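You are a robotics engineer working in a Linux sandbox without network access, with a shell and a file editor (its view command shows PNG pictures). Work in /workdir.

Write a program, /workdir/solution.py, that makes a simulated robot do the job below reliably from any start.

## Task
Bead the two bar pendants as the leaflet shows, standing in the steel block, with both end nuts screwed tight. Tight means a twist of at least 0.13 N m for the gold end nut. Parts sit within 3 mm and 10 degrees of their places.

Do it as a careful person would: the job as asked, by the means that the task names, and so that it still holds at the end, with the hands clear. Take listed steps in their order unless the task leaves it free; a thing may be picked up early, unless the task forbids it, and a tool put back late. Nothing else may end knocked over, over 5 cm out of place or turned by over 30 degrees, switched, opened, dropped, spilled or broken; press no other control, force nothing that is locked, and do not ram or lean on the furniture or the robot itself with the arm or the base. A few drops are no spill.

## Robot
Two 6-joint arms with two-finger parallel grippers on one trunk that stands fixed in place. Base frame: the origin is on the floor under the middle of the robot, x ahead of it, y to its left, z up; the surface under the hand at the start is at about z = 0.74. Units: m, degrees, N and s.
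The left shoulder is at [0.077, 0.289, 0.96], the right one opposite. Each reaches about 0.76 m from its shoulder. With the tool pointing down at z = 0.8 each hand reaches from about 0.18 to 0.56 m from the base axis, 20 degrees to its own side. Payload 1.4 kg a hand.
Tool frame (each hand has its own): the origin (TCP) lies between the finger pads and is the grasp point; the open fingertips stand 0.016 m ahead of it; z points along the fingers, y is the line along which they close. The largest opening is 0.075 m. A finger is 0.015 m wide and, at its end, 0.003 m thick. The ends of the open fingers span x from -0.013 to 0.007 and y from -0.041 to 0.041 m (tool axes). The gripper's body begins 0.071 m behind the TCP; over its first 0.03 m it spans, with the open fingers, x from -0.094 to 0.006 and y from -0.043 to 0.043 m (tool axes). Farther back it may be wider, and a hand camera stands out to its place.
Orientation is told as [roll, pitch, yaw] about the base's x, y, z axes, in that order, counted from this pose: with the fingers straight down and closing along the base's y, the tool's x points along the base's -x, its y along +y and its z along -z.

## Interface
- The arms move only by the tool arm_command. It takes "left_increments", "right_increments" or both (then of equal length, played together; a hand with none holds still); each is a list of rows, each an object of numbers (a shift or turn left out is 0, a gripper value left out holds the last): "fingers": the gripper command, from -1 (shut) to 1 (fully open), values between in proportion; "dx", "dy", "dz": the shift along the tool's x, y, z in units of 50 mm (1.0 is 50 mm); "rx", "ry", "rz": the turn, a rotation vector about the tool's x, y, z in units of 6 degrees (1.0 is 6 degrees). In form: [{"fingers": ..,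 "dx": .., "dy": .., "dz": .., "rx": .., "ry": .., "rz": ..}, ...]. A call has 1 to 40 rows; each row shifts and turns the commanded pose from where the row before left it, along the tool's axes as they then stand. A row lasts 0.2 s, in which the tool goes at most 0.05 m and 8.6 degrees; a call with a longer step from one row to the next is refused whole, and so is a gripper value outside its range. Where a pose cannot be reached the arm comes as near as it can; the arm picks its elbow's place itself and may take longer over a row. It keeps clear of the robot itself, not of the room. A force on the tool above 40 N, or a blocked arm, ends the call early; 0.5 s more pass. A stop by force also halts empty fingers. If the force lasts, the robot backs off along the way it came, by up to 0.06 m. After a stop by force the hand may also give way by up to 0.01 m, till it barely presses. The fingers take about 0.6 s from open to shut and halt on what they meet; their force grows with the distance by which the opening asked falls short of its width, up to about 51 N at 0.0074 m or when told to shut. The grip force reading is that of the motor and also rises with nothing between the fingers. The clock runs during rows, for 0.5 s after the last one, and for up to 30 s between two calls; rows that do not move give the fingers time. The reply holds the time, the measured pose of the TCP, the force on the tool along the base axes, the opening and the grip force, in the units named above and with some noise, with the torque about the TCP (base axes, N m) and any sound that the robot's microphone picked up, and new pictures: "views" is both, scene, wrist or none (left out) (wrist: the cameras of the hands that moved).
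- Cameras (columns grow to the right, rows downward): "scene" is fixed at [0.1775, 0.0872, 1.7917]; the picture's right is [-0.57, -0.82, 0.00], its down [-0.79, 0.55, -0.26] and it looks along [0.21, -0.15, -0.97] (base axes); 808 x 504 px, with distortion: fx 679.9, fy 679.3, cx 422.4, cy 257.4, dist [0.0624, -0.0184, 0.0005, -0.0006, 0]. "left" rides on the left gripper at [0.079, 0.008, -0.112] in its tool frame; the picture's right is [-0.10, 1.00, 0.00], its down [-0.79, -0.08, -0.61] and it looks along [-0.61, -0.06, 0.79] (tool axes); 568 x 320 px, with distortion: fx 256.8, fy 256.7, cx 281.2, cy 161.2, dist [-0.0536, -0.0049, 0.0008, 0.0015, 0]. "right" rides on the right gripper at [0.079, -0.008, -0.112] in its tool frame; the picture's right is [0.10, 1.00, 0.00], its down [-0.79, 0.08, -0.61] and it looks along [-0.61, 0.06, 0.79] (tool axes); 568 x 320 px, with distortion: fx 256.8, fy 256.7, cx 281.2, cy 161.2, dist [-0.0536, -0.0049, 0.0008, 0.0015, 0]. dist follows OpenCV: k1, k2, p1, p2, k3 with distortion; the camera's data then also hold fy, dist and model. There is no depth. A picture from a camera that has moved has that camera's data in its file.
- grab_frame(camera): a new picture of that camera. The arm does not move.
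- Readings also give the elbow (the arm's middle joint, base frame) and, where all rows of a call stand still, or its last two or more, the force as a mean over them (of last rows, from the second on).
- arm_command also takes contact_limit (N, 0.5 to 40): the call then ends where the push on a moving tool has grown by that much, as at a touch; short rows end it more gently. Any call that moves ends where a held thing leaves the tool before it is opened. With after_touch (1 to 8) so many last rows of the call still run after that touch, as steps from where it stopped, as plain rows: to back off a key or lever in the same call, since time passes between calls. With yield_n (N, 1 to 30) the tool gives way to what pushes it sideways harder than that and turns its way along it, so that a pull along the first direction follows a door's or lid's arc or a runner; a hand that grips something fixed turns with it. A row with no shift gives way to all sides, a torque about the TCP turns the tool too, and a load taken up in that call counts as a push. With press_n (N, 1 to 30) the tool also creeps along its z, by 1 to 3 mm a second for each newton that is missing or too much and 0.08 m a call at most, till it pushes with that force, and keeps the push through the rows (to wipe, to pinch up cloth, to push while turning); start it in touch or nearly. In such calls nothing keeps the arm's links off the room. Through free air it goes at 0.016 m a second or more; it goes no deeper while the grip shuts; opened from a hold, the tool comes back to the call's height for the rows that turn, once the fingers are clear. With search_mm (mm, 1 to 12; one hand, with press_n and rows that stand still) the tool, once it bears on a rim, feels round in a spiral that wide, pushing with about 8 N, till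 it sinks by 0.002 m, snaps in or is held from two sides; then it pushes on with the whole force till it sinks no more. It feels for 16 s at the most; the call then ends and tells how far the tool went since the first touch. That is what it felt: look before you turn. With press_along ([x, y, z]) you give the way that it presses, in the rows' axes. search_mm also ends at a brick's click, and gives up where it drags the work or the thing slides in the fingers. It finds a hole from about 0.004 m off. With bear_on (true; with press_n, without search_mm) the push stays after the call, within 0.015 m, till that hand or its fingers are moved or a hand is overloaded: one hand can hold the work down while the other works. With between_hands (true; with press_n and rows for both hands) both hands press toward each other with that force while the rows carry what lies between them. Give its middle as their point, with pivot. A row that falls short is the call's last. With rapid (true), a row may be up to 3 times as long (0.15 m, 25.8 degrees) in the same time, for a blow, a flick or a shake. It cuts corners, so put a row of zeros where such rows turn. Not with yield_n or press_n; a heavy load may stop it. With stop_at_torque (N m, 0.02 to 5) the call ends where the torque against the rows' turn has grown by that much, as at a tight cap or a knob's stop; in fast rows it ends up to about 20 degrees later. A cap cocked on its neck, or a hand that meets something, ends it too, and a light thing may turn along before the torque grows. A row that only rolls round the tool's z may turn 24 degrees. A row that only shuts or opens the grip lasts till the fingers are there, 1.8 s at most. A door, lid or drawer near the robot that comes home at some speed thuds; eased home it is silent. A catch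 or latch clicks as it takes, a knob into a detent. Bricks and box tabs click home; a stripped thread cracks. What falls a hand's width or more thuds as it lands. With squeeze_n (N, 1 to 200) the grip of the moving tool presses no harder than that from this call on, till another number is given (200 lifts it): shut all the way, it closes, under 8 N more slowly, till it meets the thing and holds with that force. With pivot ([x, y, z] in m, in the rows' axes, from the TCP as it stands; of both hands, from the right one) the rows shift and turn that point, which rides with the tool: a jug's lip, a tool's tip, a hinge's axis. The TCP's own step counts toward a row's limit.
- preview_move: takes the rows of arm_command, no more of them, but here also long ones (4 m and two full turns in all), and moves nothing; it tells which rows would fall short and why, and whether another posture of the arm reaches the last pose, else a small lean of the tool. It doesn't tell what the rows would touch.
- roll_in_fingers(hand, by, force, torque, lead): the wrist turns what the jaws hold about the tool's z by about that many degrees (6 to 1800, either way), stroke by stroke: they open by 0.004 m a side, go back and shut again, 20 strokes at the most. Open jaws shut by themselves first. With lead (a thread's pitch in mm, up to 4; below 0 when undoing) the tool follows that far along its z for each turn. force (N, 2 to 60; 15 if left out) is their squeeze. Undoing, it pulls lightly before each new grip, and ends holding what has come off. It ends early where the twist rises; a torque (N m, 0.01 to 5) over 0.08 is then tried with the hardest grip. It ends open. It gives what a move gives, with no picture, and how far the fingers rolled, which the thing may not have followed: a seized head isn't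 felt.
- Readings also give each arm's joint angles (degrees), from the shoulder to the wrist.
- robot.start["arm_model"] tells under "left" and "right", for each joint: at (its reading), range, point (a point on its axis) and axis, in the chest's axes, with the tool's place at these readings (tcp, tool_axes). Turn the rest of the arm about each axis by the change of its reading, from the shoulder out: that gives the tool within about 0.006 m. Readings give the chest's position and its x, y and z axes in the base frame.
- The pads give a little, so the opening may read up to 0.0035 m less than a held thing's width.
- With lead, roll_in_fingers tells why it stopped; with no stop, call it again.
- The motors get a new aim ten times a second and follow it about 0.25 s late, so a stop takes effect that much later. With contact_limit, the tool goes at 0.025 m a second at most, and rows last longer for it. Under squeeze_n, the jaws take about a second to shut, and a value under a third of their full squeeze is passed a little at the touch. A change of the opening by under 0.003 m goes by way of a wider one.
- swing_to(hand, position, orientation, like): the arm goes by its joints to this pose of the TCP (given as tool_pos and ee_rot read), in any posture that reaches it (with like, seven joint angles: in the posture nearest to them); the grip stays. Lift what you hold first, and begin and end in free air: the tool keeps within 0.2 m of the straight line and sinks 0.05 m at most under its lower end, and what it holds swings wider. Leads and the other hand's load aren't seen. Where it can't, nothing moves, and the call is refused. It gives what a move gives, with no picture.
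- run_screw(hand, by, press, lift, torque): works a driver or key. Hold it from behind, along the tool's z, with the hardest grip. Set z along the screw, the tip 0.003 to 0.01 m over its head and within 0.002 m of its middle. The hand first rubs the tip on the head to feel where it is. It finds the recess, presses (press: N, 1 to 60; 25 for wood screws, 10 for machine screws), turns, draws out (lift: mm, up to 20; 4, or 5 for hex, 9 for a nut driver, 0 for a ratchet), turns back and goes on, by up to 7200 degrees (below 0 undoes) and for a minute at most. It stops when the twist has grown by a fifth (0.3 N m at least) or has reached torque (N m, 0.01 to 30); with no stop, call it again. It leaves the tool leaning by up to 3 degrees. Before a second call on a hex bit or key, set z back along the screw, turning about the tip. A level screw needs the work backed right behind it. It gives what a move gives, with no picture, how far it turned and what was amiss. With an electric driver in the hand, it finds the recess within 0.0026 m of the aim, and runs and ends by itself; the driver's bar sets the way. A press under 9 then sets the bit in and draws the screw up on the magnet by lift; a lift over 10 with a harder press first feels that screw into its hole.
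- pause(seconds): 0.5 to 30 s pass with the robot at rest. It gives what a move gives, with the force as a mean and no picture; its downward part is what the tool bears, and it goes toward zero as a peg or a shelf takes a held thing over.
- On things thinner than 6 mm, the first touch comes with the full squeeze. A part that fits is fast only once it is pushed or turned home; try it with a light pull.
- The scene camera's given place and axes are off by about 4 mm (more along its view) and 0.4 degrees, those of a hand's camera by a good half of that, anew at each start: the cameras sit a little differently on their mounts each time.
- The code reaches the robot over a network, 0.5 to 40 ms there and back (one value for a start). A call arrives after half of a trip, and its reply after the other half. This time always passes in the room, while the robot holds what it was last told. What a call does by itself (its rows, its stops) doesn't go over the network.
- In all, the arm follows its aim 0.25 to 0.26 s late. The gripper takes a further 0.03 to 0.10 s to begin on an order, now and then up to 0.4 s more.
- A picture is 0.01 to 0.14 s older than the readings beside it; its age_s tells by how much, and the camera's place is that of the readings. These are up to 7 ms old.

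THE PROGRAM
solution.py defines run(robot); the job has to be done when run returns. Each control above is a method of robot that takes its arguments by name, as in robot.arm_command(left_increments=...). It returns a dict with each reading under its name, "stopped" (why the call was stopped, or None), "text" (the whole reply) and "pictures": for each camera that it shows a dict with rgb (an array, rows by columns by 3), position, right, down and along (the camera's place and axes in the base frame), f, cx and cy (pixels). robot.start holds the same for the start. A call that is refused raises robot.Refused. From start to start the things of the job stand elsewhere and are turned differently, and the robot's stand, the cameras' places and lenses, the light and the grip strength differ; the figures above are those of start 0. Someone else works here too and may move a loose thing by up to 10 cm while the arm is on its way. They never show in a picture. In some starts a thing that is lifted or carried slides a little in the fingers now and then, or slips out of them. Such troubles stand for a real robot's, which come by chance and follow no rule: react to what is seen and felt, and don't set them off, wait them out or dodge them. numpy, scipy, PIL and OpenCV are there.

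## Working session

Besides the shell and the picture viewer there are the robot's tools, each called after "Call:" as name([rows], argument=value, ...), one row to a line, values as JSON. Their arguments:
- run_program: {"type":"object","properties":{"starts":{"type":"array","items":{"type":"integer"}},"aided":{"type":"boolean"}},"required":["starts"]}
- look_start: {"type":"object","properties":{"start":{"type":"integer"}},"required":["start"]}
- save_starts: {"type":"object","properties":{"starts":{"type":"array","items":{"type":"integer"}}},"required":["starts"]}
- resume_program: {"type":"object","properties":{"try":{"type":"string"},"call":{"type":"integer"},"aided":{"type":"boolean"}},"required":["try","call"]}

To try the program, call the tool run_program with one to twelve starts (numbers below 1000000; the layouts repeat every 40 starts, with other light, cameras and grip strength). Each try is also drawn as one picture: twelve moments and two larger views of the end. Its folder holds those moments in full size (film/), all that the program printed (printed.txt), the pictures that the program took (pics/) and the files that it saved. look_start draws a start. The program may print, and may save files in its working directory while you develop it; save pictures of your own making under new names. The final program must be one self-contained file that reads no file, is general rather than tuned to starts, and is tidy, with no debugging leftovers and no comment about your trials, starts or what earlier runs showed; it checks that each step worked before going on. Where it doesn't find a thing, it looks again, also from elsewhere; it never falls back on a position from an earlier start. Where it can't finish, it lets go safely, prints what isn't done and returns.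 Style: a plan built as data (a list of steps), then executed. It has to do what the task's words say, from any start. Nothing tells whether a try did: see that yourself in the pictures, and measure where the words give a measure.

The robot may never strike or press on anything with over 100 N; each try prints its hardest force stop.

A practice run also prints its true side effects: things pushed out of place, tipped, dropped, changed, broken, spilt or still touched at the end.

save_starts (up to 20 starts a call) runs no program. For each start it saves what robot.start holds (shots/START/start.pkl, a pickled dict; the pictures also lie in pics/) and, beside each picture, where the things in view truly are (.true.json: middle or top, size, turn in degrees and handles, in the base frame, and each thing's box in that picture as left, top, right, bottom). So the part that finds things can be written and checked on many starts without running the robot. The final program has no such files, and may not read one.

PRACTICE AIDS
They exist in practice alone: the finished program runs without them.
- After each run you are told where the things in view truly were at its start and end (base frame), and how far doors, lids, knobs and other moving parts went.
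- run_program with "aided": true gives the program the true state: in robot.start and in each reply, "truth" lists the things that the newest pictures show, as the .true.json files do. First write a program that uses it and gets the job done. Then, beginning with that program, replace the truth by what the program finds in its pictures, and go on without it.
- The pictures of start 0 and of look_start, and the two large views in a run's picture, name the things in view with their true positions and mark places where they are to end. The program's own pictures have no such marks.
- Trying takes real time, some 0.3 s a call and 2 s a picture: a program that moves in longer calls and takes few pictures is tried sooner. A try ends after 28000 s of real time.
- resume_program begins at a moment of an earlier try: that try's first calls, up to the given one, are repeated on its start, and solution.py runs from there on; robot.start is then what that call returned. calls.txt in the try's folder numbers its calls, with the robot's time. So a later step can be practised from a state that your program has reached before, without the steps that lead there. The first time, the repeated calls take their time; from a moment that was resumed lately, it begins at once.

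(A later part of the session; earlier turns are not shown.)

```bash
cd /workdir; cat src/00_head.py src/10_geometry.py src/20_camera.py src/30_fixtures.py
```

```text
"""Bead two bar pendants, standing in the steel block, and screw their end nuts tight."""
import copy
from collections import Counter, namedtuple
from contextlib import suppress
from itertools import cycle, dropwhile, product

import cv2
import numpy as np
from scipy.optimize import linear_sum_assignment
from scipy.spatial.transform import Rotation

UP = np.array([0.0, 0.0, 1.0])
HANDS = ("left", "right")


class Trouble(Exception):
    """A step did not work."""
# ---------------------------------------------------------------- geometry

DOWN = np.diag([-1.0, 1.0, -1.0])


def rot_x(a):
    c, s = np.cos(a), np.sin(a)
    return np.array([[1, 0, 0], [0, c, -s], [0, s, c]])


def rot_y(a):
    c, s = np.cos(a), np.sin(a)
    return np.array([[c, 0, s], [0, 1, 0], [-s, 0, c]])


def rot_z(a):
    c, s = np.cos(a), np.sin(a)
    return np.array([[c, -s, 0], [s, c, 0], [0, 0, 1]])


def rot(vector):
    return cv2.Rodrigues(np.array(vector, float))[0]


def rot_vector(matrix):
    return Rotation.from_matrix(matrix).as_rotvec()


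def norm(v):
    return np.linalg.norm(v, axis=-1)


def unit(v):
    return np.asarray(v) / np.maximum(norm(v), 1e-12)[..., None]


def flat(v):
    return np.asarray(v) * [1, 1, 0]


def angle_between(a, b):
    return np.degrees(np.arccos(np.clip(unit(a) @ unit(b), -1, 1)))


def turn_between(a, b):
    """The least rotation that takes direction a to direction b."""
    return rot(unit(np.cross(a, b)) * np.radians(angle_between(a, b)))


def attitude(yaw, lean):
    """Tool axes with the camera facing along yaw and the fingers leaning that way (degrees)."""
    return rot_z(np.radians(yaw)) @ rot_y(-np.radians(lean)) @ DOWN


def yaw_and_lean(R):
    yaw = np.arctan2(-R[0, 1], R[1, 1])
    return np.degrees(yaw), np.degrees(np.arctan2(-R[2, 0], -R[2, 2]))


def pose_for(point, place, R):
    """The pose that brings a point of the tool to a place."""
    return place - R @ point, R


def box_distance(beyond):
    """Distance from a box, given how far a point is beyond it along each axis."""
    return norm(np.maximum(beyond, 0)) + np.minimum(beyond.max(-1), 0)


def between(a, b, t):
    """The pose a fraction t of the way from pose a to pose b."""
    return a[0] + t * (b[0] - a[0]), rot(t * rot_vector(b[1] @ a[1].T)) @ a[1]


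# ---------------------------------------------------------------- kinematics

BASE = {"left": np.array([0.06, 0.3, 0.96]), "right": np.array([0.06, -0.3, 0.96])}
SHOULDER = np.array([0.02, 0, 0])
UPPER_ARM = np.array([0, 0, 0.264])
FOREARM = np.array([0.245, 0, 0.06])
WRIST = np.array([0, 0, -0.074])
WRIST_TO_TCP = np.array([0.044, 0, 0.1663])
JOINT_SIGNS = {"left": np.array([-1, 1, 1, 1, 1, 1]), "right": np.array([1, 1, 1, 1, -1, -1])}
JOINT_ZEROS = np.array([0, 0, 90, 90, 90, 0])
JOINT_LOW = np.radians([-140, -88, -70, -178, -88, -118])
JOINT_HIGH = np.radians([140, 118, 85, -2, 88, 118])


def chain(hand, q):
    """Places of shoulder, elbow, forearm's end, wrist and TCP; the wrist's and the tool's axes."""
    turn = rot_z(q[0])
    shoulder = BASE[hand] + turn @ SHOULDER
    elbow = shoulder + turn @ rot_y(q[1]) @ UPPER_ARM
    fore = elbow + turn @ rot_y(q[1] + q[2]) @ FOREARM
    wrist_axes = turn @ rot_y(q[1] + q[2] + q[3])
    wrist = fore + wrist_axes @ WRIST
    axes = wrist_axes @ rot_x(q[4]) @ rot_z(q[5]) @ DOWN
    return np.array([shoulder, elbow, fore, wrist, wrist + axes @ WRIST_TO_TCP]), wrist_axes, axes


def forward(hand, q):
    points, _, axes = chain(hand, q)
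    return points[4], axes


def inverse(hand, pose):
    """Joint angles for a pose; out of reach, the elbow comes out straight, beyond its limit."""
    wrist = pose[0] - pose[1] @ WRIST_TO_TCP - BASE[hand]
    turn = np.arctan2(wrist[1], wrist[0])
    m = rot_z(-turn) @ pose[1] @ DOWN
    pitch = np.arctan2(m[0, 2], m[2, 2])
    end = rot_z(-turn) @ wrist - rot_y(pitch) @ WRIST - SHOULDER
    a, b = norm(UPPER_ARM), norm(FOREARM)
    bend = np.arccos(np.clip((end @ end - a * a - b * b) / (2 * a * b), -1, 1))
    lift = np.arctan2(end[0], end[2]) - np.arctan2(b * np.sin(bend), a + b * np.cos(bend))
    elbow = bend - np.arctan2(FOREARM[0], FOREARM[2])
    return np.array([turn, lift, elbow, pitch - lift - elbow,
                     np.arcsin(np.clip(-m[1, 2], -1, 1)), np.arctan2(m[1, 0], m[1, 1])])


def jacobian(hand, q):
    """Shift and turn of the tool for each joint."""
    points, wrist_axes, axes = chain(hand, q)
    side = wrist_axes[:, 1]
    spins = np.array([UP, side, side, side, wrist_axes[:, 0], -axes[:, 2]])
    pivots = np.array([BASE[hand], *points[:4], points[3]])
    return np.vstack([np.cross(spins, points[4] - pivots).T, spins.T])


def gravity_load(hand, q):
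    """Rough torque of the arm's own weight on joints 2 to 5 (N m)."""
    points, wrist_axes, axes = chain(hand, q)
    centres = np.vstack([(points[:3] + points[1:4]) / 2, points[3] + 0.07 * axes[:, 2]])
    weights = np.array([12.0, 10.0, 8.0, 8.0])
    levers = [weights[i:] @ (centres[i:] - points[i]) for i in range(4)]
    spins = [wrist_axes[:, 1]] * 3 + [wrist_axes[:, 0]]
    return np.array([v[0] * s[1] - v[1] * s[0] for v, s in zip(levers, spins)])
# ---------------------------------------------------------------- pictures

def line_field(logs):
    """The direction of edges, at twice its angle, of about unit length along their crests."""
    image = cv2.GaussianBlur(2 * logs - logs.mean(2, keepdims=True), (0, 0), 0.7)
    gx, gy = (cv2.Sobel(image, cv2.CV_32F, *order) / 8 for order in ((1, 0), (0, 1)))
    xx, yy, xy = (gx * gx).mean(2), (gy * gy).mean(2), (gx * gy).mean(2)
    crest = cv2.dilate(xx + yy, np.ones((3, 3)))
    return np.dstack([yy - xx, -2 * xy]) / (crest + 0.01 ** 2)[..., None]


class View:
    """A picture with its camera's lens and pose."""

    def __init__(self, picture):
        self.rgb = picture["rgb"]
        self.light = ((self.rgb / 140.0) ** 1.3 / 1.3).astype(np.float32)
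        self.p = np.array(picture["position"], float)
        u, _, v = np.linalg.svd(np.array([picture["right"], picture["down"], picture["along"]]).T)
        self.R = u @ v
        self.f = np.array([picture["f"], picture.get("fy", picture["f"])])
        self.c = np.array([picture["cx"], picture["cy"]])
        self.dist = np.array(picture.get("dist", np.zeros(5)), float)
        self.hidden = np.zeros(self.rgb.shape[:2], bool)
        self.logs = np.log(self.rgb.astype(np.float32) + 15)
        self.lines = line_field(self.logs)
        round_patch = cv2.getStructuringElement(cv2.MORPH_ELLIPSE, (5, 5))
        self.matt = np.minimum(self.logs, cv2.morphologyEx(self.logs, cv2.MORPH_OPEN, round_patch) + 0.2)
        self.grey = None

    def at(self, p, R):
        view = copy.copy(self)
        view.p, view.R = p, R
        return view

    def nudged(self, d):
        return self.at(self.p + d[:3], rot(d[3:6]) @ self.R)

    def pixels(self, local):
        z = np.maximum(local[..., 2], 1e-3)
        x, y = np.clip(local[..., 0] / z, -1.7, 1.7), np.clip(local[..., 1] / z, -1.2, 1.2)
        k, r = self.dist, x * x + y * y
        g = 1 + k[0] * r + k[1] * r * r
        return np.stack([x * g + 2 * k[2] * x * y + k[3] * (r + 2 * x * x),
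                         y * g + k[2] * (r + 2 * y * y) + 2 * k[3] * x * y], -1) * self.f + self.c

    def project(self, points):
        return self.pixels((points - self.p) @ self.R)

    def depth(self, points):
        return (points - self.p) @ self.R[:, 2]

    def rays(self, uv):
        uv = np.asarray(uv, float)
        lens = np.array([[self.f[0], 0, self.c[0]], [0, self.f[1], self.c[1]], [0, 0, 1]])
        xy = cv2.undistortPoints(uv.reshape(-1, 1, 2), lens, self.dist).reshape(uv.shape)
        return unit(np.concatenate([xy, np.ones_like(xy[..., :1])], -1)) @ self.R.T

    def on_level(self, uv, z):
        rays = self.rays(uv)
        return self.p + rays * ((z - self.p[2]) / np.minimum(rays[..., 2], -1e-3))[..., None]

    def shows(self, points, margin=4):
        """Whether points lie in the picture and are not behind the hand."""
        uv = self.project(points)
        size = np.array(self.hidden.shape[::-1])
        inside = ((uv > margin) & (uv < size - 1 - margin)).all(-1) & (self.depth(points) > 0.03)
        at = np.clip(uv, 0, size - 1).round().astype(int)
        return inside & ~self.hidden[at[..., 1], at[..., 0]]


def sample(image, uv):
    """Bilinear values of an image at pixel places of any shape."""
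    places = uv.reshape(-1, 2).astype(np.float32)
    n = len(places)
    padded = np.vstack([places, np.zeros((1000 - n % 1000, 2), np.float32)])
    values = cv2.remap(image, padded.reshape(-1, 1000, 2), None, cv2.INTER_LINEAR,
                       borderMode=cv2.BORDER_REPLICATE)
    values = values.reshape(len(padded), -1)
    return values[:n].reshape(*uv.shape[:-1], values.shape[1])


def find_edges(image, uv, along, rise, reach):
    """For each expected edge point: the edge found across it, the normal and a weight.

    rise is 1 where the picture must get brighter along the normal, -1 where darker, else 0.
    """
    normal = along[:, ::-1] * [-1, 1]
    steps = np.arange(-reach - 1.5, reach + 1.6, 0.5)
    line = uv[:, None] + steps[:, None] * normal[:, None]
    profile = sum(sample(image, line + side * along[:, None]) for side in (-1.2, 0, 1.2)) / 3
    slope = profile[:, 4:] + profile[:, 3:-1] - profile[:, 1:-3] - profile[:, :-4]
    steps = steps[2:-2]
    strength = np.sqrt(slope.mean(2) ** 2 + 4 * slope.var(2)) / 3
    middle = strength[:, 1:-1]
    score = ((middle >= strength[:, 2:]) & (middle > strength[:, :-2])) * np.sqrt(middle)
    score = score * np.exp(-(steps[1:-1] / reach) ** 2) * (rise * slope[:, 1:-1].sum(2).T >= 0).T
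    best, rows = score.argmax(1) + 1, np.arange(len(uv))
    a, b, c = (strength[rows, best + i] for i in (-1, 0, 1))
    offset = steps[best] + np.clip(0.25 * (a - c) / np.minimum(a - 2 * b + c, -1e-6), -0.5, 0.5)
    contrast = b / (profile.mean((1, 2)) + 0.1) * (score.max(1) > 0)
    return uv + offset[:, None] * normal, normal, np.clip((contrast - 0.008) / 0.03, 0, 1)


def fit_edges(image, outline, prior, reaches, bias=0.15):
    """Fit a model's parameters, as changes from their expected values, to a picture's edges.

    outline(d) picks the edge points seen at parameters d; it returns a function that gives their
    pixels for any parameters, their directions in the picture, their rise, and the edge that each
    is on. Returns the parameters, the picture's information on them, and which points fit.
    """
    d, held = np.zeros(len(prior)), np.linalg.inv(prior)
    for reach in reaches:
        pixels, along, rise, edge = outline(d)
        if len(edge) < 4:
            return d, np.zeros_like(prior), np.zeros(len(edge), bool)
        uv = pixels(d)
        found, normal, trust = find_edges(image, uv, along, rise, reach)
        slopes = np.stack([((pixels(d + 1e-5 * e) - uv) * normal).sum(1) / 1e-5
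                           for e in np.eye(len(d))], 1)
        miss = ((uv - found) * normal).sum(1) - slopes @ d
        for narrowing in (2.5, 3.5, 5, 7):
            scale = max(0.45, reach / narrowing)
            weight = trust / (1 + ((miss + slopes @ d) / scale) ** 2) ** 2 / 0.4 ** 2
            weight /= 1 + 0.5 * bias ** 2 * np.bincount(edge, weight)[edge]
            information = slopes.T @ (weight[:, None] * slopes)
            d = -np.linalg.solve(information + held, slopes.T @ (weight * miss))
    return d, information, (abs(miss + slopes @ d) < 0.8) & (trust > 0.2)


# ---------------------------------------------------------------- the hand in its own camera

FINGER_OUTER = np.array([[6.6, 3.22, 13], [6.6, 4.49, 6], [6.55, 5.55, 0], [6.56, 6.96, -8],
                         [6.7, 7.67, -12], [6.8, 9.18, -16], [6.8, 14.2, -28],
                         [6.76, 20.06, -42]]) / 1000
FINGER_INNER = np.array([[-49.2, 2.22, -34], [-37, 1.46, -20], [-22.4, 0.45, -4],
                         [-15.24, 0.08, 4], [-9.8, 0.12, 10]]) / 1000
FINGER_END = np.array([[6.17, 1.0, 15.96], [6.17, 1.6, 15.96]]) / 1000
FINGER_SECTIONS = [(16, -6, 2.6), (-12, -30, 7.7), (-50, -68, 23), (-80, -90, 25)]
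MAX_OPENING = 0.0755


def nominal_mount(hand):
    """The camera's pose in the tool frame."""
    s = 1 if hand == "left" else -1
    along = unit([-0.6088, -0.0595 * s, 0.7911])
    down = unit(np.cross(along, [-0.0973 * s, 0.9952, 0]))
    return np.array([0.0796, 0.0078 * s, -0.1122]), np.array([np.cross(down, along), down, along]).T


def hand_hulls(opening):
    """Convex pieces of fingers and gripper body in the tool frame."""
    hulls = [np.array([[x, y, z] for x in (0.007, -0.094) for y in (-0.045, 0.045)
                       for z in (-0.066, -0.105)])]
    for side in (-1, 1):
        rings = [[[x / 1000, side * (opening / 2 + y / 1000), z / 1000]
                  for x in (6.7, far) for y in (0, thick)] for z, far, thick in FINGER_SECTIONS]
        hulls += [np.array(a + b) for a, b in zip(rings, rings[1:])]
    return hulls


def cover(view, hulls, grow):
    """Mask of the pixels that convex pieces cover."""
    mask = np.zeros(view.rgb.shape[:2], np.uint8)
    for hull in hulls:
        corners = cv2.convexHull((view.project(hull) * 8).round().astype(np.int32))
        cv2.fillConvexPoly(mask, corners, 1, shift=3)
    return cv2.dilate(mask, cv2.getStructuringElement(cv2.MORPH_ELLIPSE, (2 * grow + 1,) * 2)) > 0


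def fit_mount(view, opening, prior, reaches):
    """Correct a view, posed in the tool frame, by the outline of the empty fingers."""
    points, ahead, edges = [], [], []
    for side in (-1, 1):
        for line, count in ((FINGER_OUTER, 36), (FINGER_INNER, 24), (FINGER_END, 3)):
            line = (line + [0, opening / 2, 0]) * [1, side, 1]
            run = np.r_[0, np.cumsum(norm(np.diff(line, axis=0)))]
            along = np.array([np.interp(np.linspace(0, run[-1], count), run, c) for c in line.T]).T
            points.append(along)
            ahead.append(along + 1e-4 * unit(np.gradient(along, axis=0)))
            edges.append(np.full(count, len(edges)))
    points, ahead, edges = np.vstack(points), np.vstack(ahead), np.hstack(edges)

    def pixels(d):
        return view.nudged(d).project(points)

    def outline(d):
        return pixels, unit(view.nudged(d).project(ahead) - pixels(d)), 0, edges

    return fit_edges(view.light, outline, prior, reaches)
# ---------------------------------------------------------------- board, block and stand

TABLE_Z, BOARD_Z, STAND_Z, BLOCK_Z = 0.74, 0.75, 0.7642, 0.776
BOARD_HALF = np.array([0.11, 0.31])
STAND_HALF = np.array([0.016, 0.05])
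BLOCK_HALF = np.array([0.032, 0.065])
SLOT_HALF = np.array([0.0024, 0.0065])
STAND_ON_BOARD = np.array([0.05, -0.2003, 0])
BLOCK_ON_BOARD = np.array([0.01, 0, 0])
SLOT_Y = {"left": 0.035, "right": -0.035}
BARS_IN_STAND = np.array([[0, 0.03, STAND_Z], [0, -0.03, STAND_Z]])
PINS = np.array([[x, y, BOARD_Z + 0.004] for x in (-0.055, 0, 0.055)
                 for y in (0.126, 0.174, 0.222, 0.27) if x < 0.05 or y > 0.2])
CORNERS = np.array([[-1, -1], [1, -1], [1, 1], [-1, 1]])
FIRST_BLOCK_EDGE = 40

# Rounded edges show a little off the box: (outward, upward) for near top, far top and foot.
BOARD_TRIM = np.array([[-0.8, -1.9], [0.3, -1.2], [0.2, 1.9]]) / 1000
STAND_TRIM = np.array([[-0.2, 0.0], [-0.15, 0.3], [-0.3, 0.4]]) / 1000
BLOCK_TRIM = np.array([[-0.25, -0.7], [-0.15, 0.0], [0.25, 0.7]]) / 1000


class Box:
    """An upright box; place is (x, y, yaw)."""

    def __init__(self, place, half, foot, top, trim=np.zeros((3, 2))):
        self.place, self.half, self.foot, self.top = np.array(place, float), half, foot, top
        self.R, self.trim = rot_z(place[2]), trim

    def point(self, local):
        return flat(self.place) + np.asarray(local) @ self.R.T

    def local(self, points):
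        return (points - flat(self.place)) @ self.R

    def place_of(self, offset):
        """The place of a box that stands in line with this one."""
        return self.point([*offset[:2], self.place[2]])

    def corners(self, z, trim=(0, 0)):
        return self.point(np.c_[CORNERS * (self.half + trim[0]), np.full(4, z + trim[1])])

    def outside(self, points):
        """Level distance from the footprint; below zero inside it."""
        return box_distance(abs(self.local(points)[..., :2]) - self.half)

    def distance(self, points):
        return box_distance(np.stack([self.outside(points), points[..., 2] - self.top], -1))

    def edges(self, eye):
        """The edges that show from a place, each with the rise of brightness across it."""
        near, far, foot = map(self.corners, (self.top, self.top, self.foot), self.trim)
        if self.foot == self.top:
            return [(far[i - 1], far[i], 1) for i in range(4)]
        facing = [np.cross(far[i] - far[i - 1], UP) @ (eye - far[i]) > 0 for i in range(4)]
        edges = []
        for i in range(4):
            if facing[i]:
                edges += [(near[i - 1], near[i], -1), (foot[i - 1], foot[i], 1)]
            else:
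                edges.append((far[i - 1], far[i], int(self.foot == TABLE_Z)))
            if facing[i] != facing[i - 1]:
                edges.append((foot[i - 1], far[i - 1], 0))
        return edges

    def hides(self, points, eye, margin=0.002):
        start = self.local(points)
        way = self.local(eye) - start + 1e-9
        a = (np.r_[-self.half, self.foot] - margin - start) / way
        b = (np.r_[self.half, self.top] + margin - start) / way
        enter, leave = np.minimum(a, b).max(-1), np.maximum(a, b).min(-1)
        return (enter < leave) & (leave > 0)


class Fixtures:
    """The board with the bars' stand on it, and the block."""

    def __init__(self, board, block=None):
        self.board = Box(board, BOARD_HALF, TABLE_Z, BOARD_Z, BOARD_TRIM)
        self.stand = Box(self.board.place_of(STAND_ON_BOARD), STAND_HALF, BOARD_Z, STAND_Z, STAND_TRIM)
        if block is None:
            block = self.board.place_of(BLOCK_ON_BOARD)
        self.block = Box(block, BLOCK_HALF, BOARD_Z, BLOCK_Z, BLOCK_TRIM)
        self.slots = {side: Box(self.block.place_of([0, y]), SLOT_HALF, BLOCK_Z, BLOCK_Z)
                      for side, y in SLOT_Y.items()}

    def slot(self, side):
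        return self.slots[side].point(UP * BLOCK_Z)

    def ground(self, points):
        """Height of the surface on which a part at these places rests."""
        z = np.full(np.shape(points)[:-1], TABLE_Z)
        for box in (self.board, self.stand, self.block):
            z = np.where(box.outside(points) < 0.0035, box.top, z)
        return z

    def edge_points(self, view, empty_slots=(), gap=4):
        """Points on the edges that a view shows: places, directions, rises, edge numbers."""
        boxes = [self.board, self.stand, self.block] + [self.slots[s] for s in empty_slots]
        t = np.linspace(0, 1, 100)
        rows = [np.zeros((0, 8))]
        for k, box in enumerate(boxes):
            for i, (a, b, rise) in enumerate(box.edges(view.p)):
                line = a + t[:, None] * (b - a)
                steps = norm(np.diff(view.project(line), axis=0)) * (view.depth(line[1:]) > 0.03)
                run = np.r_[0, np.cumsum(steps)]
                if run[-1] < 6:
                    continue
                n = max(1, int((run[-1] - 4) / gap))
                share = np.interp(2 + (np.arange(n) + 0.5) / n * (run[-1] - 4), run, t)
                line = a + share[:, None] * (b - a)
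                seen = view.shows(line)
                for other in (self.stand, self.block):
                    if other is not box and k < 3:
                        seen &= ~other.hides(line, view.p)
                rows.append(np.c_[line, np.tile([*unit(b - a), rise, 20 * k + i], (n, 1))][seen])
        rows = np.vstack(rows)
        points = rows[:, :3]
        along = unit(view.project(points + 1e-4 * rows[:, 3:6]) - view.project(points))
        return points, along, rows[:, 6], rows[:, 7].astype(int)


def edge_field(view, blur=1.5):
    """The picture's gradient, nearly of unit length on any clear edge."""
    grey = cv2.GaussianBlur(np.log(view.rgb.astype(np.float32) + 20).mean(2), (0, 0), blur)
    field = np.dstack([cv2.Sobel(grey, cv2.CV_32F, 1, 0), cv2.Sobel(grey, cv2.CV_32F, 0, 1)]) / 8
    field *= ~view.hidden[..., None]
    field[[0, -1]] = field[:, [0, -1]] = 0
    return field / (norm(field)[..., None] + 0.006)


def edge_support(field, uv, along):
    gradient = sample(field, uv)
    return (gradient ** 2).sum(-1) - 2 * (gradient * along).sum(-1) ** 2


def rough_turn(view, fixtures, span=32):
    """The turn of the camera that best lays the fixtures' edges on the picture's."""
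    whole = copy.copy(view)
    whole.hidden = np.zeros_like(view.hidden)
    points, along, _, edge = fixtures.edge_points(whole, gap=6)
    field, steps = edge_field(view), np.arange(-span, span + 1, 2.0) / view.f[0]
    best, turn = -np.inf, np.zeros(3)
    for roll in np.radians([-4.5, -3, -1.5, 0, 1.5, 3, 4.5]):
        turns = np.array([[a, b, roll] for a in steps for b in steps])
        uv = view.pixels((points - view.p) @ view.R @ Rotation.from_rotvec(turns).as_matrix())
        score = edge_support(field, uv, along) @ (1.0 + (edge >= FIRST_BLOCK_EDGE))
        if score.max() > best:
            best, turn = score.max(), turns[score.argmax()]
    return view.R @ turn


def fit_fixtures(view, fixtures, prior, reaches, empty_slots=(), start=np.zeros(9)):
    """Fit the camera's pose (six numbers) and the block's place (three) to a picture."""
    def outline(d):
        now = Fixtures(fixtures.board.place, fixtures.block.place + start[6:] + d[6:])
        points, along, rise, edge = now.edge_points(view.nudged(start + d), empty_slots)
        on_block = edge >= FIRST_BLOCK_EDGE
        in_block = now.block.local(points[on_block])

        def pixels(e):
            place = fixtures.block.place + start[6:] + e[6:]
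            points[on_block] = flat(place) + in_block @ rot_z(place[2]).T
            return view.nudged(start + e).project(points)

        return pixels, along, rise, edge

    d, information, fits = fit_edges(view.light, outline, prior, reaches)
    return start + d, information, fits


def board_guesses(view, count=3):
    """The likeliest places of the board in a picture: a dark slab, with the orange stand on it."""
    cell, half = 0.004, 96
    x, y = np.meshgrid(np.arange(-0.15, 1.02, cell), np.arange(-0.75, 0.75, cell), indexing="ij")
    plane = np.dstack([x, y, np.full_like(x, BOARD_Z)])
    logs = np.log(sample(view.rgb.astype(np.float32), view.project(plane)) + 20)
    seen = view.shows(plane).astype(np.uint8)

    def slopes(image, seen=None):
        image = cv2.GaussianBlur(image.astype(np.float32), (0, 0), 1.2)
        field = np.dstack([cv2.Sobel(image, cv2.CV_32F, 1, 0), cv2.Sobel(image, cv2.CV_32F, 0, 1)]) / 8
        if seen is not None:
            field *= cv2.erode(seen, np.ones((7, 7)))[..., None] / (norm(field)[..., None] + 0.02)
        return field

    field = np.dstack([slopes(-logs.mean(2), seen), slopes(logs[..., 0] - logs[..., 2], seen)])
    patch = np.dstack([*np.mgrid[-half:half + 1, -half:half + 1] * cell, np.zeros((2 * half + 1,) * 2)])
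    yaws, scores = np.radians(np.arange(-24, 24.1, 1.5)), []
    for yaw in yaws:
        fixtures = Fixtures([0, 0, yaw])
        board, stand = (np.clip(0.5 - box.outside(patch) / cell, 0, 1)
                        for box in (fixtures.board, fixtures.stand))
        scores.append(cv2.matchTemplate(field, np.dstack([slopes(board), slopes(stand)]), cv2.TM_CCORR))
    scores, guesses = np.array(scores), []
    for _ in range(count):
        k, i, j = np.unravel_index(scores.argmax(), scores.shape)
        guesses.append(np.array([x[i + half, 0], y[0, j + half], yaws[k]]))
        scores[:, max(i - 8, 0):i + 9, max(j - 8, 0):j + 9] = -np.inf
    return guesses
```

```bash
cd /workdir; cat src/35_parts.py src/37_survey.py
```

```text
# ---------------------------------------------------------------- beads, nuts and bars

def rings(profile, count=40):
    """Points on a turned shape about z, from (radius, height) pairs in mm."""
    a = np.linspace(0, 2 * np.pi, count, endpoint=False)
    return np.vstack([np.c_[r * np.cos(a), r * np.sin(a), np.full(count, z)] for r, z in profile]) / 1000


def skin(profile):
    """Rows of point, normal, area and zone on a turned shape, from (radius, height, zone) in mm."""
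    rows = []
    for (r0, z0, zone), (r1, z1, _) in zip(profile, profile[1:]):
        length = np.hypot(r1 - r0, z1 - z0)
        n = max(1, round(length / 0.7))
        for t in (np.arange(n) + 0.5) / n:
            radius = r0 + t * (r1 - r0)
            count = max(4, int(2 * np.pi * radius))
            rows.append(np.c_[rings([(radius, z0 + t * (z1 - z0))], count),
                              unit(rings([(z1 - z0, r0 - r1)], count)),
                              np.tile([length * radius / n / count, zone], (count, 1))])
    return np.vstack(rows)


SIDE, FACE, LINER, BORE = range(4)
DOME = [(6.5 * np.cos(a), 1.5 + 6.5 * np.sin(a)) for a in np.linspace(0, 1.5, 8)]
Kind = namedtuple("Kind", "points half width squeeze skin")
BEAD = Kind(rings([(r, s * z) for r, z in ((5.3, 6), (6.4, 5.5), (7.1, 4.4), (7.4, 2)) for s in (-1, 1)]),
            0.006, 0.0137, 25,
            skin([(0, -6, BORE), (2.1, -6, LINER), (3.4, -6, FACE), (5.8, -6, SIDE), (6.7, -5.2, SIDE),
                  (7.2, -3, SIDE), (7.4, 0, SIDE), (7.2, 3, SIDE), (6.7, 5.2, SIDE), (5.8, 6, FACE),
                  (3.4, 6, LINER), (2.1, 6, BORE), (0, 6, BORE)]))
NUT = Kind(rings([(6.5, -8)] + DOME), 0.008, 0.0124, 25,
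           skin([(0, -8, BORE), (2.1, -8, FACE), (6.3, -8, SIDE), (6.5, -7.6, SIDE)]
                + [(r, z, SIDE) for r, z in DOME]))
BAR = Kind(rings([(7, -4.5), (7, 4.5)]), 0.0045, 0.013, 30, None)
TIP = Kind(rings([(1.5, -7.5), (1.5, -2.3), (0.9, -1.5)], 16), 0.003, 0.003, 0, None)
TAB_HALF, TAB_LENGTH, BAR_HEIGHT, ROD_WIDTH = np.array([0.002, 0.006, 0]), 0.012, 0.064, 0.003
BAR_PIECES = [rings([(7, 4.5)]), rings([(1.5, 4.5), (1.5, 57.2), (0.9, 58)]),
              np.array(list(product((-2, 2), (-6, 6), (-16.5, -4.5)))) / 1000]
RESTING_TILTS = (0, 90, 129)


class Part:
    """A bead (named by its colour), a nut, or a bar, with its collar's middle and its tab's turn."""

    def __init__(self, name, centre, axis=UP, turn=0.0, inspected=False):
        self.name, self.centre, self.axis = name, np.array(centre, float), np.array(axis, float)
        self.kind = {"nut": NUT, "bar": BAR, "tip": TIP}.get(name, BEAD)
        self.turn, self.inspected = turn, inspected

    def moved(self, centre, axis=None):
        return Part(self.name, centre, self.axis if axis is None else axis, self.turn)

    def turned(self, angle):
        return Part(self.name, self.centre, self.axis, self.turn + angle)

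    def resting(self, floor, tilt=0, azimuth=0):
        """The part at its place, at rest on a floor with its axis tilted toward an azimuth."""
        part = self.moved(self.centre, rot_z(np.radians(azimuth)) @ rot_y(np.radians(tilt)) @ UP)
        return part.moved(flat(self.centre) + (floor + part.depth) * UP)

    def settled(self, floor):
        """The part as it comes to rest when it is let go on a floor."""
        tilt = min(self.tilt, 180 - self.tilt) if self.kind is BEAD else self.tilt
        tilt = min(RESTING_TILTS, key=lambda resting: abs(resting - tilt))
        return self.resting(floor, tilt, np.degrees(np.arctan2(self.axis[1], self.axis[0])))

    @property
    def tilt(self):
        return angle_between(self.axis, UP)

    @property
    def fallen(self):
        """Whether it is a bar that lies, and so must be taken by its rod."""
        return self.kind is BAR and bool(self.tilt > 25)

    @property
    def width(self):
        """How far the fingers stay open on it."""
        return ROD_WIDTH if self.fallen else self.kind.width

    @property
    def pieces(self):
        """Convex pieces whose outlines show in a picture."""
        axes = turn_between(UP, self.axis) @ rot_z(np.radians(self.turn))
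        return [self.centre + piece @ axes.T for piece in [self.kind.points] + BAR_PIECES * (self.kind is BAR)]

    @property
    def depth(self):
        """How far its lowest point is below its middle."""
        return self.centre[2] - np.vstack(self.pieces)[:, 2].min()

    def balls(self):
        """Balls (x, y, z, radius) that take up its room."""
        balls = [np.r_[self.centre, 0.008]]
        if self.kind is BAR:
            balls += [np.r_[self.centre - 0.012 * self.axis, 0.007]]
            balls += [np.r_[self.centre + h * self.axis, 0.004] for h in np.arange(0.008, 0.06, 0.005)]
        return balls


def silhouette(view, points, gap=1.5):
    """Evenly spaced points on the outline of a convex shape, and its directions in the picture."""
    uv = view.project(points)
    loop = cv2.convexHull(uv.astype(np.float32), returnPoints=False)[:, 0]
    loop = np.r_[loop, loop[0]]
    run = np.r_[0, np.cumsum(norm(np.diff(uv[loop], axis=0)))]
    at = np.linspace(0, run[-1], max(12, int(run[-1] / gap)), endpoint=False)
    line = np.array([np.interp(at, run, c) for c in points[loop].T]).T
    uv = view.project(line)
    return line, unit(np.roll(uv, -1, 0) - np.roll(uv, 1, 0))


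def circle(centre, axis, radius, count=16):
    return centre + rings([(1000 * radius, 0)], count) @ turn_between(UP, axis).T


def line_support(lines, uv, along):
    """How well the edges at pixel places run along given directions, from -1 to 1."""
    found, (x, y) = sample(lines, uv), np.moveaxis(along, -1, 0)
    return found[..., 0] * (x * x - y * y) + found[..., 1] * 2 * x * y


def likeness(view, part, shifts):
    """How well a picture shows a part's outline and bore, at each of many shifts from its place."""
    line, along = map(np.vstack, zip(*(silhouette(view, piece) for piece in part.pieces)))
    places = line + shifts[:, None]
    seen = view.shows(places)
    support = line_support(view.lines, view.project(places), along)
    score = (support * seen).sum(1) / (0.7 * seen.sum(1) + 0.3 * len(line))
    facing = part.axis @ unit(view.p - part.centre)
    if part.kind is BEAD and abs(facing) > (0.3 if part.tilt < 15 else 0.6):
        end = part.centre + np.sign(facing) * BEAD.half * part.axis
        bore, liner, face = (sample(view.logs, view.project(circle(end, part.axis, r) + shifts[:, None])).mean(2)
                             for r in (0.0011, 0.0029, 0.0045))
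        score += (0.25 * np.tanh((liner - bore) / 0.15).mean(1)
                  + 0.15 * np.tanh((liner - face) / 0.15).mean(1)) * view.shows(end + shifts)
    return score


def level_ways(view, place):
    """Level shifts that move a place by one unit across the line of sight."""
    ray = unit(place - view.p)
    ahead = unit(flat(ray))
    return np.array([ahead / max(-ray[2], 0.25), np.cross(UP, ahead)])


def search(view, part, spans, ways=None):
    """The likeness of a part, and the part, shifted along two ways to where it best fits a picture."""
    ways = level_ways(view, part.centre) if ways is None else ways
    best = np.zeros(2)
    for reach, step in ((spans, 0.0005), ((0.0005, 0.0005), 0.000125)):
        grid = best + np.array(list(product(*(np.arange(-r, r + 1e-6, step) for r in reach))))
        score = likeness(view, part, grid @ ways) - 0.04 * norm(grid / spans) ** 2
        best = grid[score.argmax()]
    return score.max(), part.moved(part.centre + best @ ways)


def best_of(fits):
    return max(fits, key=lambda fit: fit[0])


def shading_misfit(view, part):
    """What is left of a part's picture when each zone is given a colour, shaded by its normals."""
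    rows, turn = part.kind.skin, turn_between(UP, part.axis).T
    points, normals = part.centre + rows[:, :3] @ turn, rows[:, 3:6] @ turn
    facing = normals @ unit(view.p - part.centre)
    weight = np.sqrt(np.where((facing > 0.25) & view.shows(points), facing * rows[:, 6], 1e-9))[:, None]
    terms = np.c_[normals, rows[:, 7:] == np.arange(4)] * weight
    seen = sample(view.matt, view.project(points)) * weight
    left = seen - terms @ np.linalg.lstsq(terms, seen, rcond=1e-3)[0]
    return (left ** 2).sum() / (weight ** 2).sum()


def resting_fits(views, part, floor):
    """(score, part) for each way in which a bead or a nut can rest, upright first."""
    ways = [(0, 0)] + list(product(RESTING_TILTS[1:], range(0, 360, 15)))
    fits = []
    for tilt, azimuth in ways:
        found = [search(view, part.resting(floor, tilt, azimuth), (0.004, 0.004)) for view in views]
        scores = [score - 0.4 * np.log(shading_misfit(view, seen) + 0.001)
                  for view, (score, seen) in zip(views, found)]
        middle = np.mean([seen.centre for _, seen in found], 0)
        fits.append((np.mean(scores) - 0.12 * (tilt > 90), found[0][1].moved(middle)))
    return fits


def tab_fits(views, bar):
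    """(score, bar) for each turn of a standing bar's tab."""
    turns = np.arange(0, 180, 1.5)
    found = [search(view, bar, (0.004, 0.004))[1] for view in views]
    scores = np.mean([[likeness(view, seen.turned(turn), np.zeros((1, 3)))[0] for turn in turns]
                      for view, seen in zip(views, found)], 0)
    return [(score, found[-1].turned(turn)) for score, turn in zip(scores, turns)]
# ---------------------------------------------------------------- finding the loose parts

# Against the grey board: logs of red over green, of blue over green, and of brightness.
COLOURS = {"red": (0.44, -0.05, -0.24), "green": (-0.16, -0.2, -0.32), "blue": (-0.03, 0.29, -0.23),
           "yellow": (0.13, -0.51, -0.09), "white": (0.01, -0.03, 0.3), "black": (0.09, -0.07, -0.45),
           "pink": (0.38, 0.12, 0.03), "purple": (0.16, 0.27, -0.11), "nut": (0.11, -0.25, 0.07)}
SHADOW = np.array([0.12, -0.06, -0.9])
SURVEY_HALF = np.array([0.27, 0.48])
NEAREST_X = 0.15


def worth(view, fixtures, places):
    """How much a picture tells about places: near ones count more, hidden and far ones not at all."""
    seen = view.shows(places, 8)
    for box in (fixtures.block, fixtures.stand):
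        seen &= ~box.hides(places, view.p)
    weight = np.minimum(0.2 / norm(places - view.p), 1.2) ** 3
    return weight * seen * (weight > 0.05)


def board_grey(view, fixtures):
    """The board's colour in a picture, or None if too little of it shows."""
    grid = product(np.linspace(-0.1, 0.1, 15), np.linspace(-0.3, 0.3, 41), [BOARD_Z])
    spots = fixtures.board.point(np.array(list(grid)))
    spots = spots[worth(view, fixtures, spots) > 0]
    return np.median(sample(view.logs, view.project(spots)), 0) if len(spots) > 20 else None


def colour_at(view, centre):
    ray = unit(centre - view.p)
    disc = np.vstack([circle(centre, ray, radius, count)
                      for radius, count in ((0.0015, 6), (0.003, 12), (0.0042, 16), (0.0053, 20))])
    red, green, blue = np.median(sample(view.logs, view.project(disc)), 0) - view.grey
    return np.array([red - green, blue - green, (red + green + blue) / 3])


def colour_misfit(colour, name, shade=0.0):
    usual = np.array(COLOURS[name])
    miss = colour - usual - shade * (SHADOW - usual)
    return ((miss / ([0.04, 0.04, 0.15] + abs(usual) * [0.15, 0.15, 0])) ** 2).sum()


def has_colour(view, part):
    """Whether a part shows in its own colour, as far as the hand's shadow lets one tell."""
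    colour = colour_at(view, part.centre)
    misfit = min(colour_misfit(colour, part.name, shade) for shade in np.linspace(0, 0.65, 14))
    log("colour", part.name, colour, round(misfit, 1))
    return misfit < 14


def round_support(view, centres, radius=0.0072):
    """How well a picture shows the outline of a ball at each of many places."""
    local = (centres - view.p) @ view.R
    across = unit(np.cross(local, [0, 1, 0]))
    middle = view.pixels(local)
    u, v = ((view.pixels(local + radius * way) - middle)[:, None] for way in (across, unit(np.cross(local, across))))
    a = np.linspace(0, 2 * np.pi, 20, endpoint=False)[:, None]
    lines = cv2.GaussianBlur(view.lines * ~view.hidden[..., None], (0, 0), 0.7)
    return line_support(lines, middle[:, None] + np.cos(a) * u + np.sin(a) * v,
                        unit(np.cos(a) * v - np.sin(a) * u)).mean(1)


def round_places(views, fixtures, count=25):
    """The places where the pictures best agree on something round and of a bead's size."""
    x, y = np.meshgrid(*(np.arange(-half, half, 0.0015) for half in SURVEY_HALF), indexing="ij")
    grid = fixtures.board.point(np.dstack([x, y, 0 * x]))
    grid[..., 2] = fixtures.ground(grid) + 0.0065
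    total, weights = np.zeros_like(x), np.zeros_like(x)
    for view in views:
        weight, support = worth(view, fixtures, grid), np.zeros_like(x)
        support[weight > 0] = round_support(view, grid[weight > 0])
        total += weight * cv2.dilate(support, np.ones((3, 3)))
        weights += weight
    score = total / (weights + 0.15) * (grid[..., 0] > NEAREST_X)
    peaks = (score >= cv2.dilate(score, np.ones((13, 13)))) & (score > 0.08)
    return grid[peaks][np.argsort(-score[peaks])[:count]]


def agreed_fit(views, fixtures, part, span):
    """The likeness of a part, and the part, shifted to where it best fits all pictures."""
    steps = np.arange(-span, span + 1e-4, 0.001)
    shifts, score, weights = np.array(list(product(steps, steps, [0]))), np.zeros((len(steps),) * 2), 0.03
    for view in views:
        weight = worth(view, fixtures, part.centre)
        if weight:
            fits = likeness(view, part, shifts).reshape(score.shape)
            score += weight * (0.3 * fits + 0.7 * cv2.dilate(fits, np.ones((3, 3))))
            weights += weight
    return score.max() / weights, part.moved(part.centre + shifts[score.argmax()])


def sightings(views, fixtures):
    """The likeness, middle and colour of each thing that has the outline of a bead or a nut."""
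    found = []
    for place in round_places(views, fixtures):
        floor = float(fixtures.ground(place))
        score, part = best_of(agreed_fit(views, fixtures, Part(name, place).resting(floor), 0.007)
                              for name in ("bead", "nut"))
        weights = [worth(view, fixtures, place) + 1e-9 for view in views]
        found.append((score, part.centre, np.average([colour_at(view, part.centre) for view in views], 0, weights)))
    apart = []
    for seen in sorted(found, key=lambda seen: -seen[0]):
        if all(norm(flat(seen[1] - other[1])) > 0.011 for other in apart):
            apart.append(seen)
    return apart


def loose_bar_fit(views, fixtures, place):
    """The likeness and the pose of a bar near a place: standing, lying level or propped up."""
    def fit(place, tilt, azimuth, span=0.004):
        score, bar = agreed_fit(views, fixtures, Part("bar", place).resting(floor, tilt, azimuth), span)
        rod = bar.centre + np.outer(np.linspace(0.012, 0.055, 15), bar.axis)
        colours = np.array([sample(view.logs, view.project(rod)) - view.grey for view in views])
        weights = [worth(view, fixtures, rod) + 1e-9 for view in views]
        gold = np.average(colours[..., 1] - colours[..., 2], weights=weights)
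        return score + 0.02 * (tilt % 90 == 0) + min(gold, 0.1), bar, azimuth

    floor = float(fixtures.ground(place))
    _, bar, level = best_of(fit(place, 90, azimuth) for azimuth in range(0, 360, 3))
    lying = [fit(bar.centre, tilt, level + turn) for tilt in range(48, 112, 3) for turn in range(-8, 9, 2)]
    return best_of(lying + [fit(place, 0, 0, 0.016)])[:2]


def find_bars(views, fixtures, count, seen):
    """The bars that the stand holds; one that is missing is sought wherever something golden was seen."""
    turn = np.degrees(fixtures.board.place[2])
    bars = [Part("bar", place + BAR.half * UP, UP, turn, inspected=True)
            for place in fixtures.board.point(STAND_ON_BOARD + BARS_IN_STAND)]
    fits = sorted(((agreed_fit(views, fixtures, bar, 0.003)[0], bar) for bar in bars), key=lambda fit: -fit[0])
    log("bars", *(f"{score:.2f}" for score, bar in fits))
    bars = [bar for score, bar in fits[:count] if score > 0.21]
    if len(bars) < count:
        golden = [place for _, place, colour in seen if colour_misfit(colour, "nut") < 5]
        loose = [loose_bar_fit(views, fixtures, place) for place in golden]
        loose = [(score - 0.1, bar) for score, bar in loose
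                 if all(norm(flat(bar.centre - other.centre)) > 0.012 for other in bars)]
        log("fallen", *(f"{score:.2f}@{bar.tilt:.0f}" for score, bar in loose))
        bars.append(best_of(fits[len(bars):] + loose)[1])
    return bars


def find_parts(seen, fixtures, names, bars):
    """Share the names of the beads and nuts that should lie about among the places that show one."""
    seen = [(score, place, colour) for score, place, colour in seen if fixtures.stand.outside(place) > 0.002
            and all(norm(flat(place - bar.centre)) > 0.011 for bar in bars)]
    gain = np.array([[10 * min(score, 0.7) - 2 - colour_misfit(colour, name) / 4 for name in names]
                     for score, _, colour in seen]).reshape(-1, len(names)).clip(0)
    log("survey", *(f"{names[j]}:{seen[i][0]:.2f}/{gain[i, j]:.1f}" for i, j in zip(*linear_sum_assignment(-gain))))
    return [Part(names[j], seen[i][1]).resting(float(fixtures.ground(seen[i][1])))
            for i, j in zip(*linear_sum_assignment(-gain)) if gain[i, j] > 0]
```

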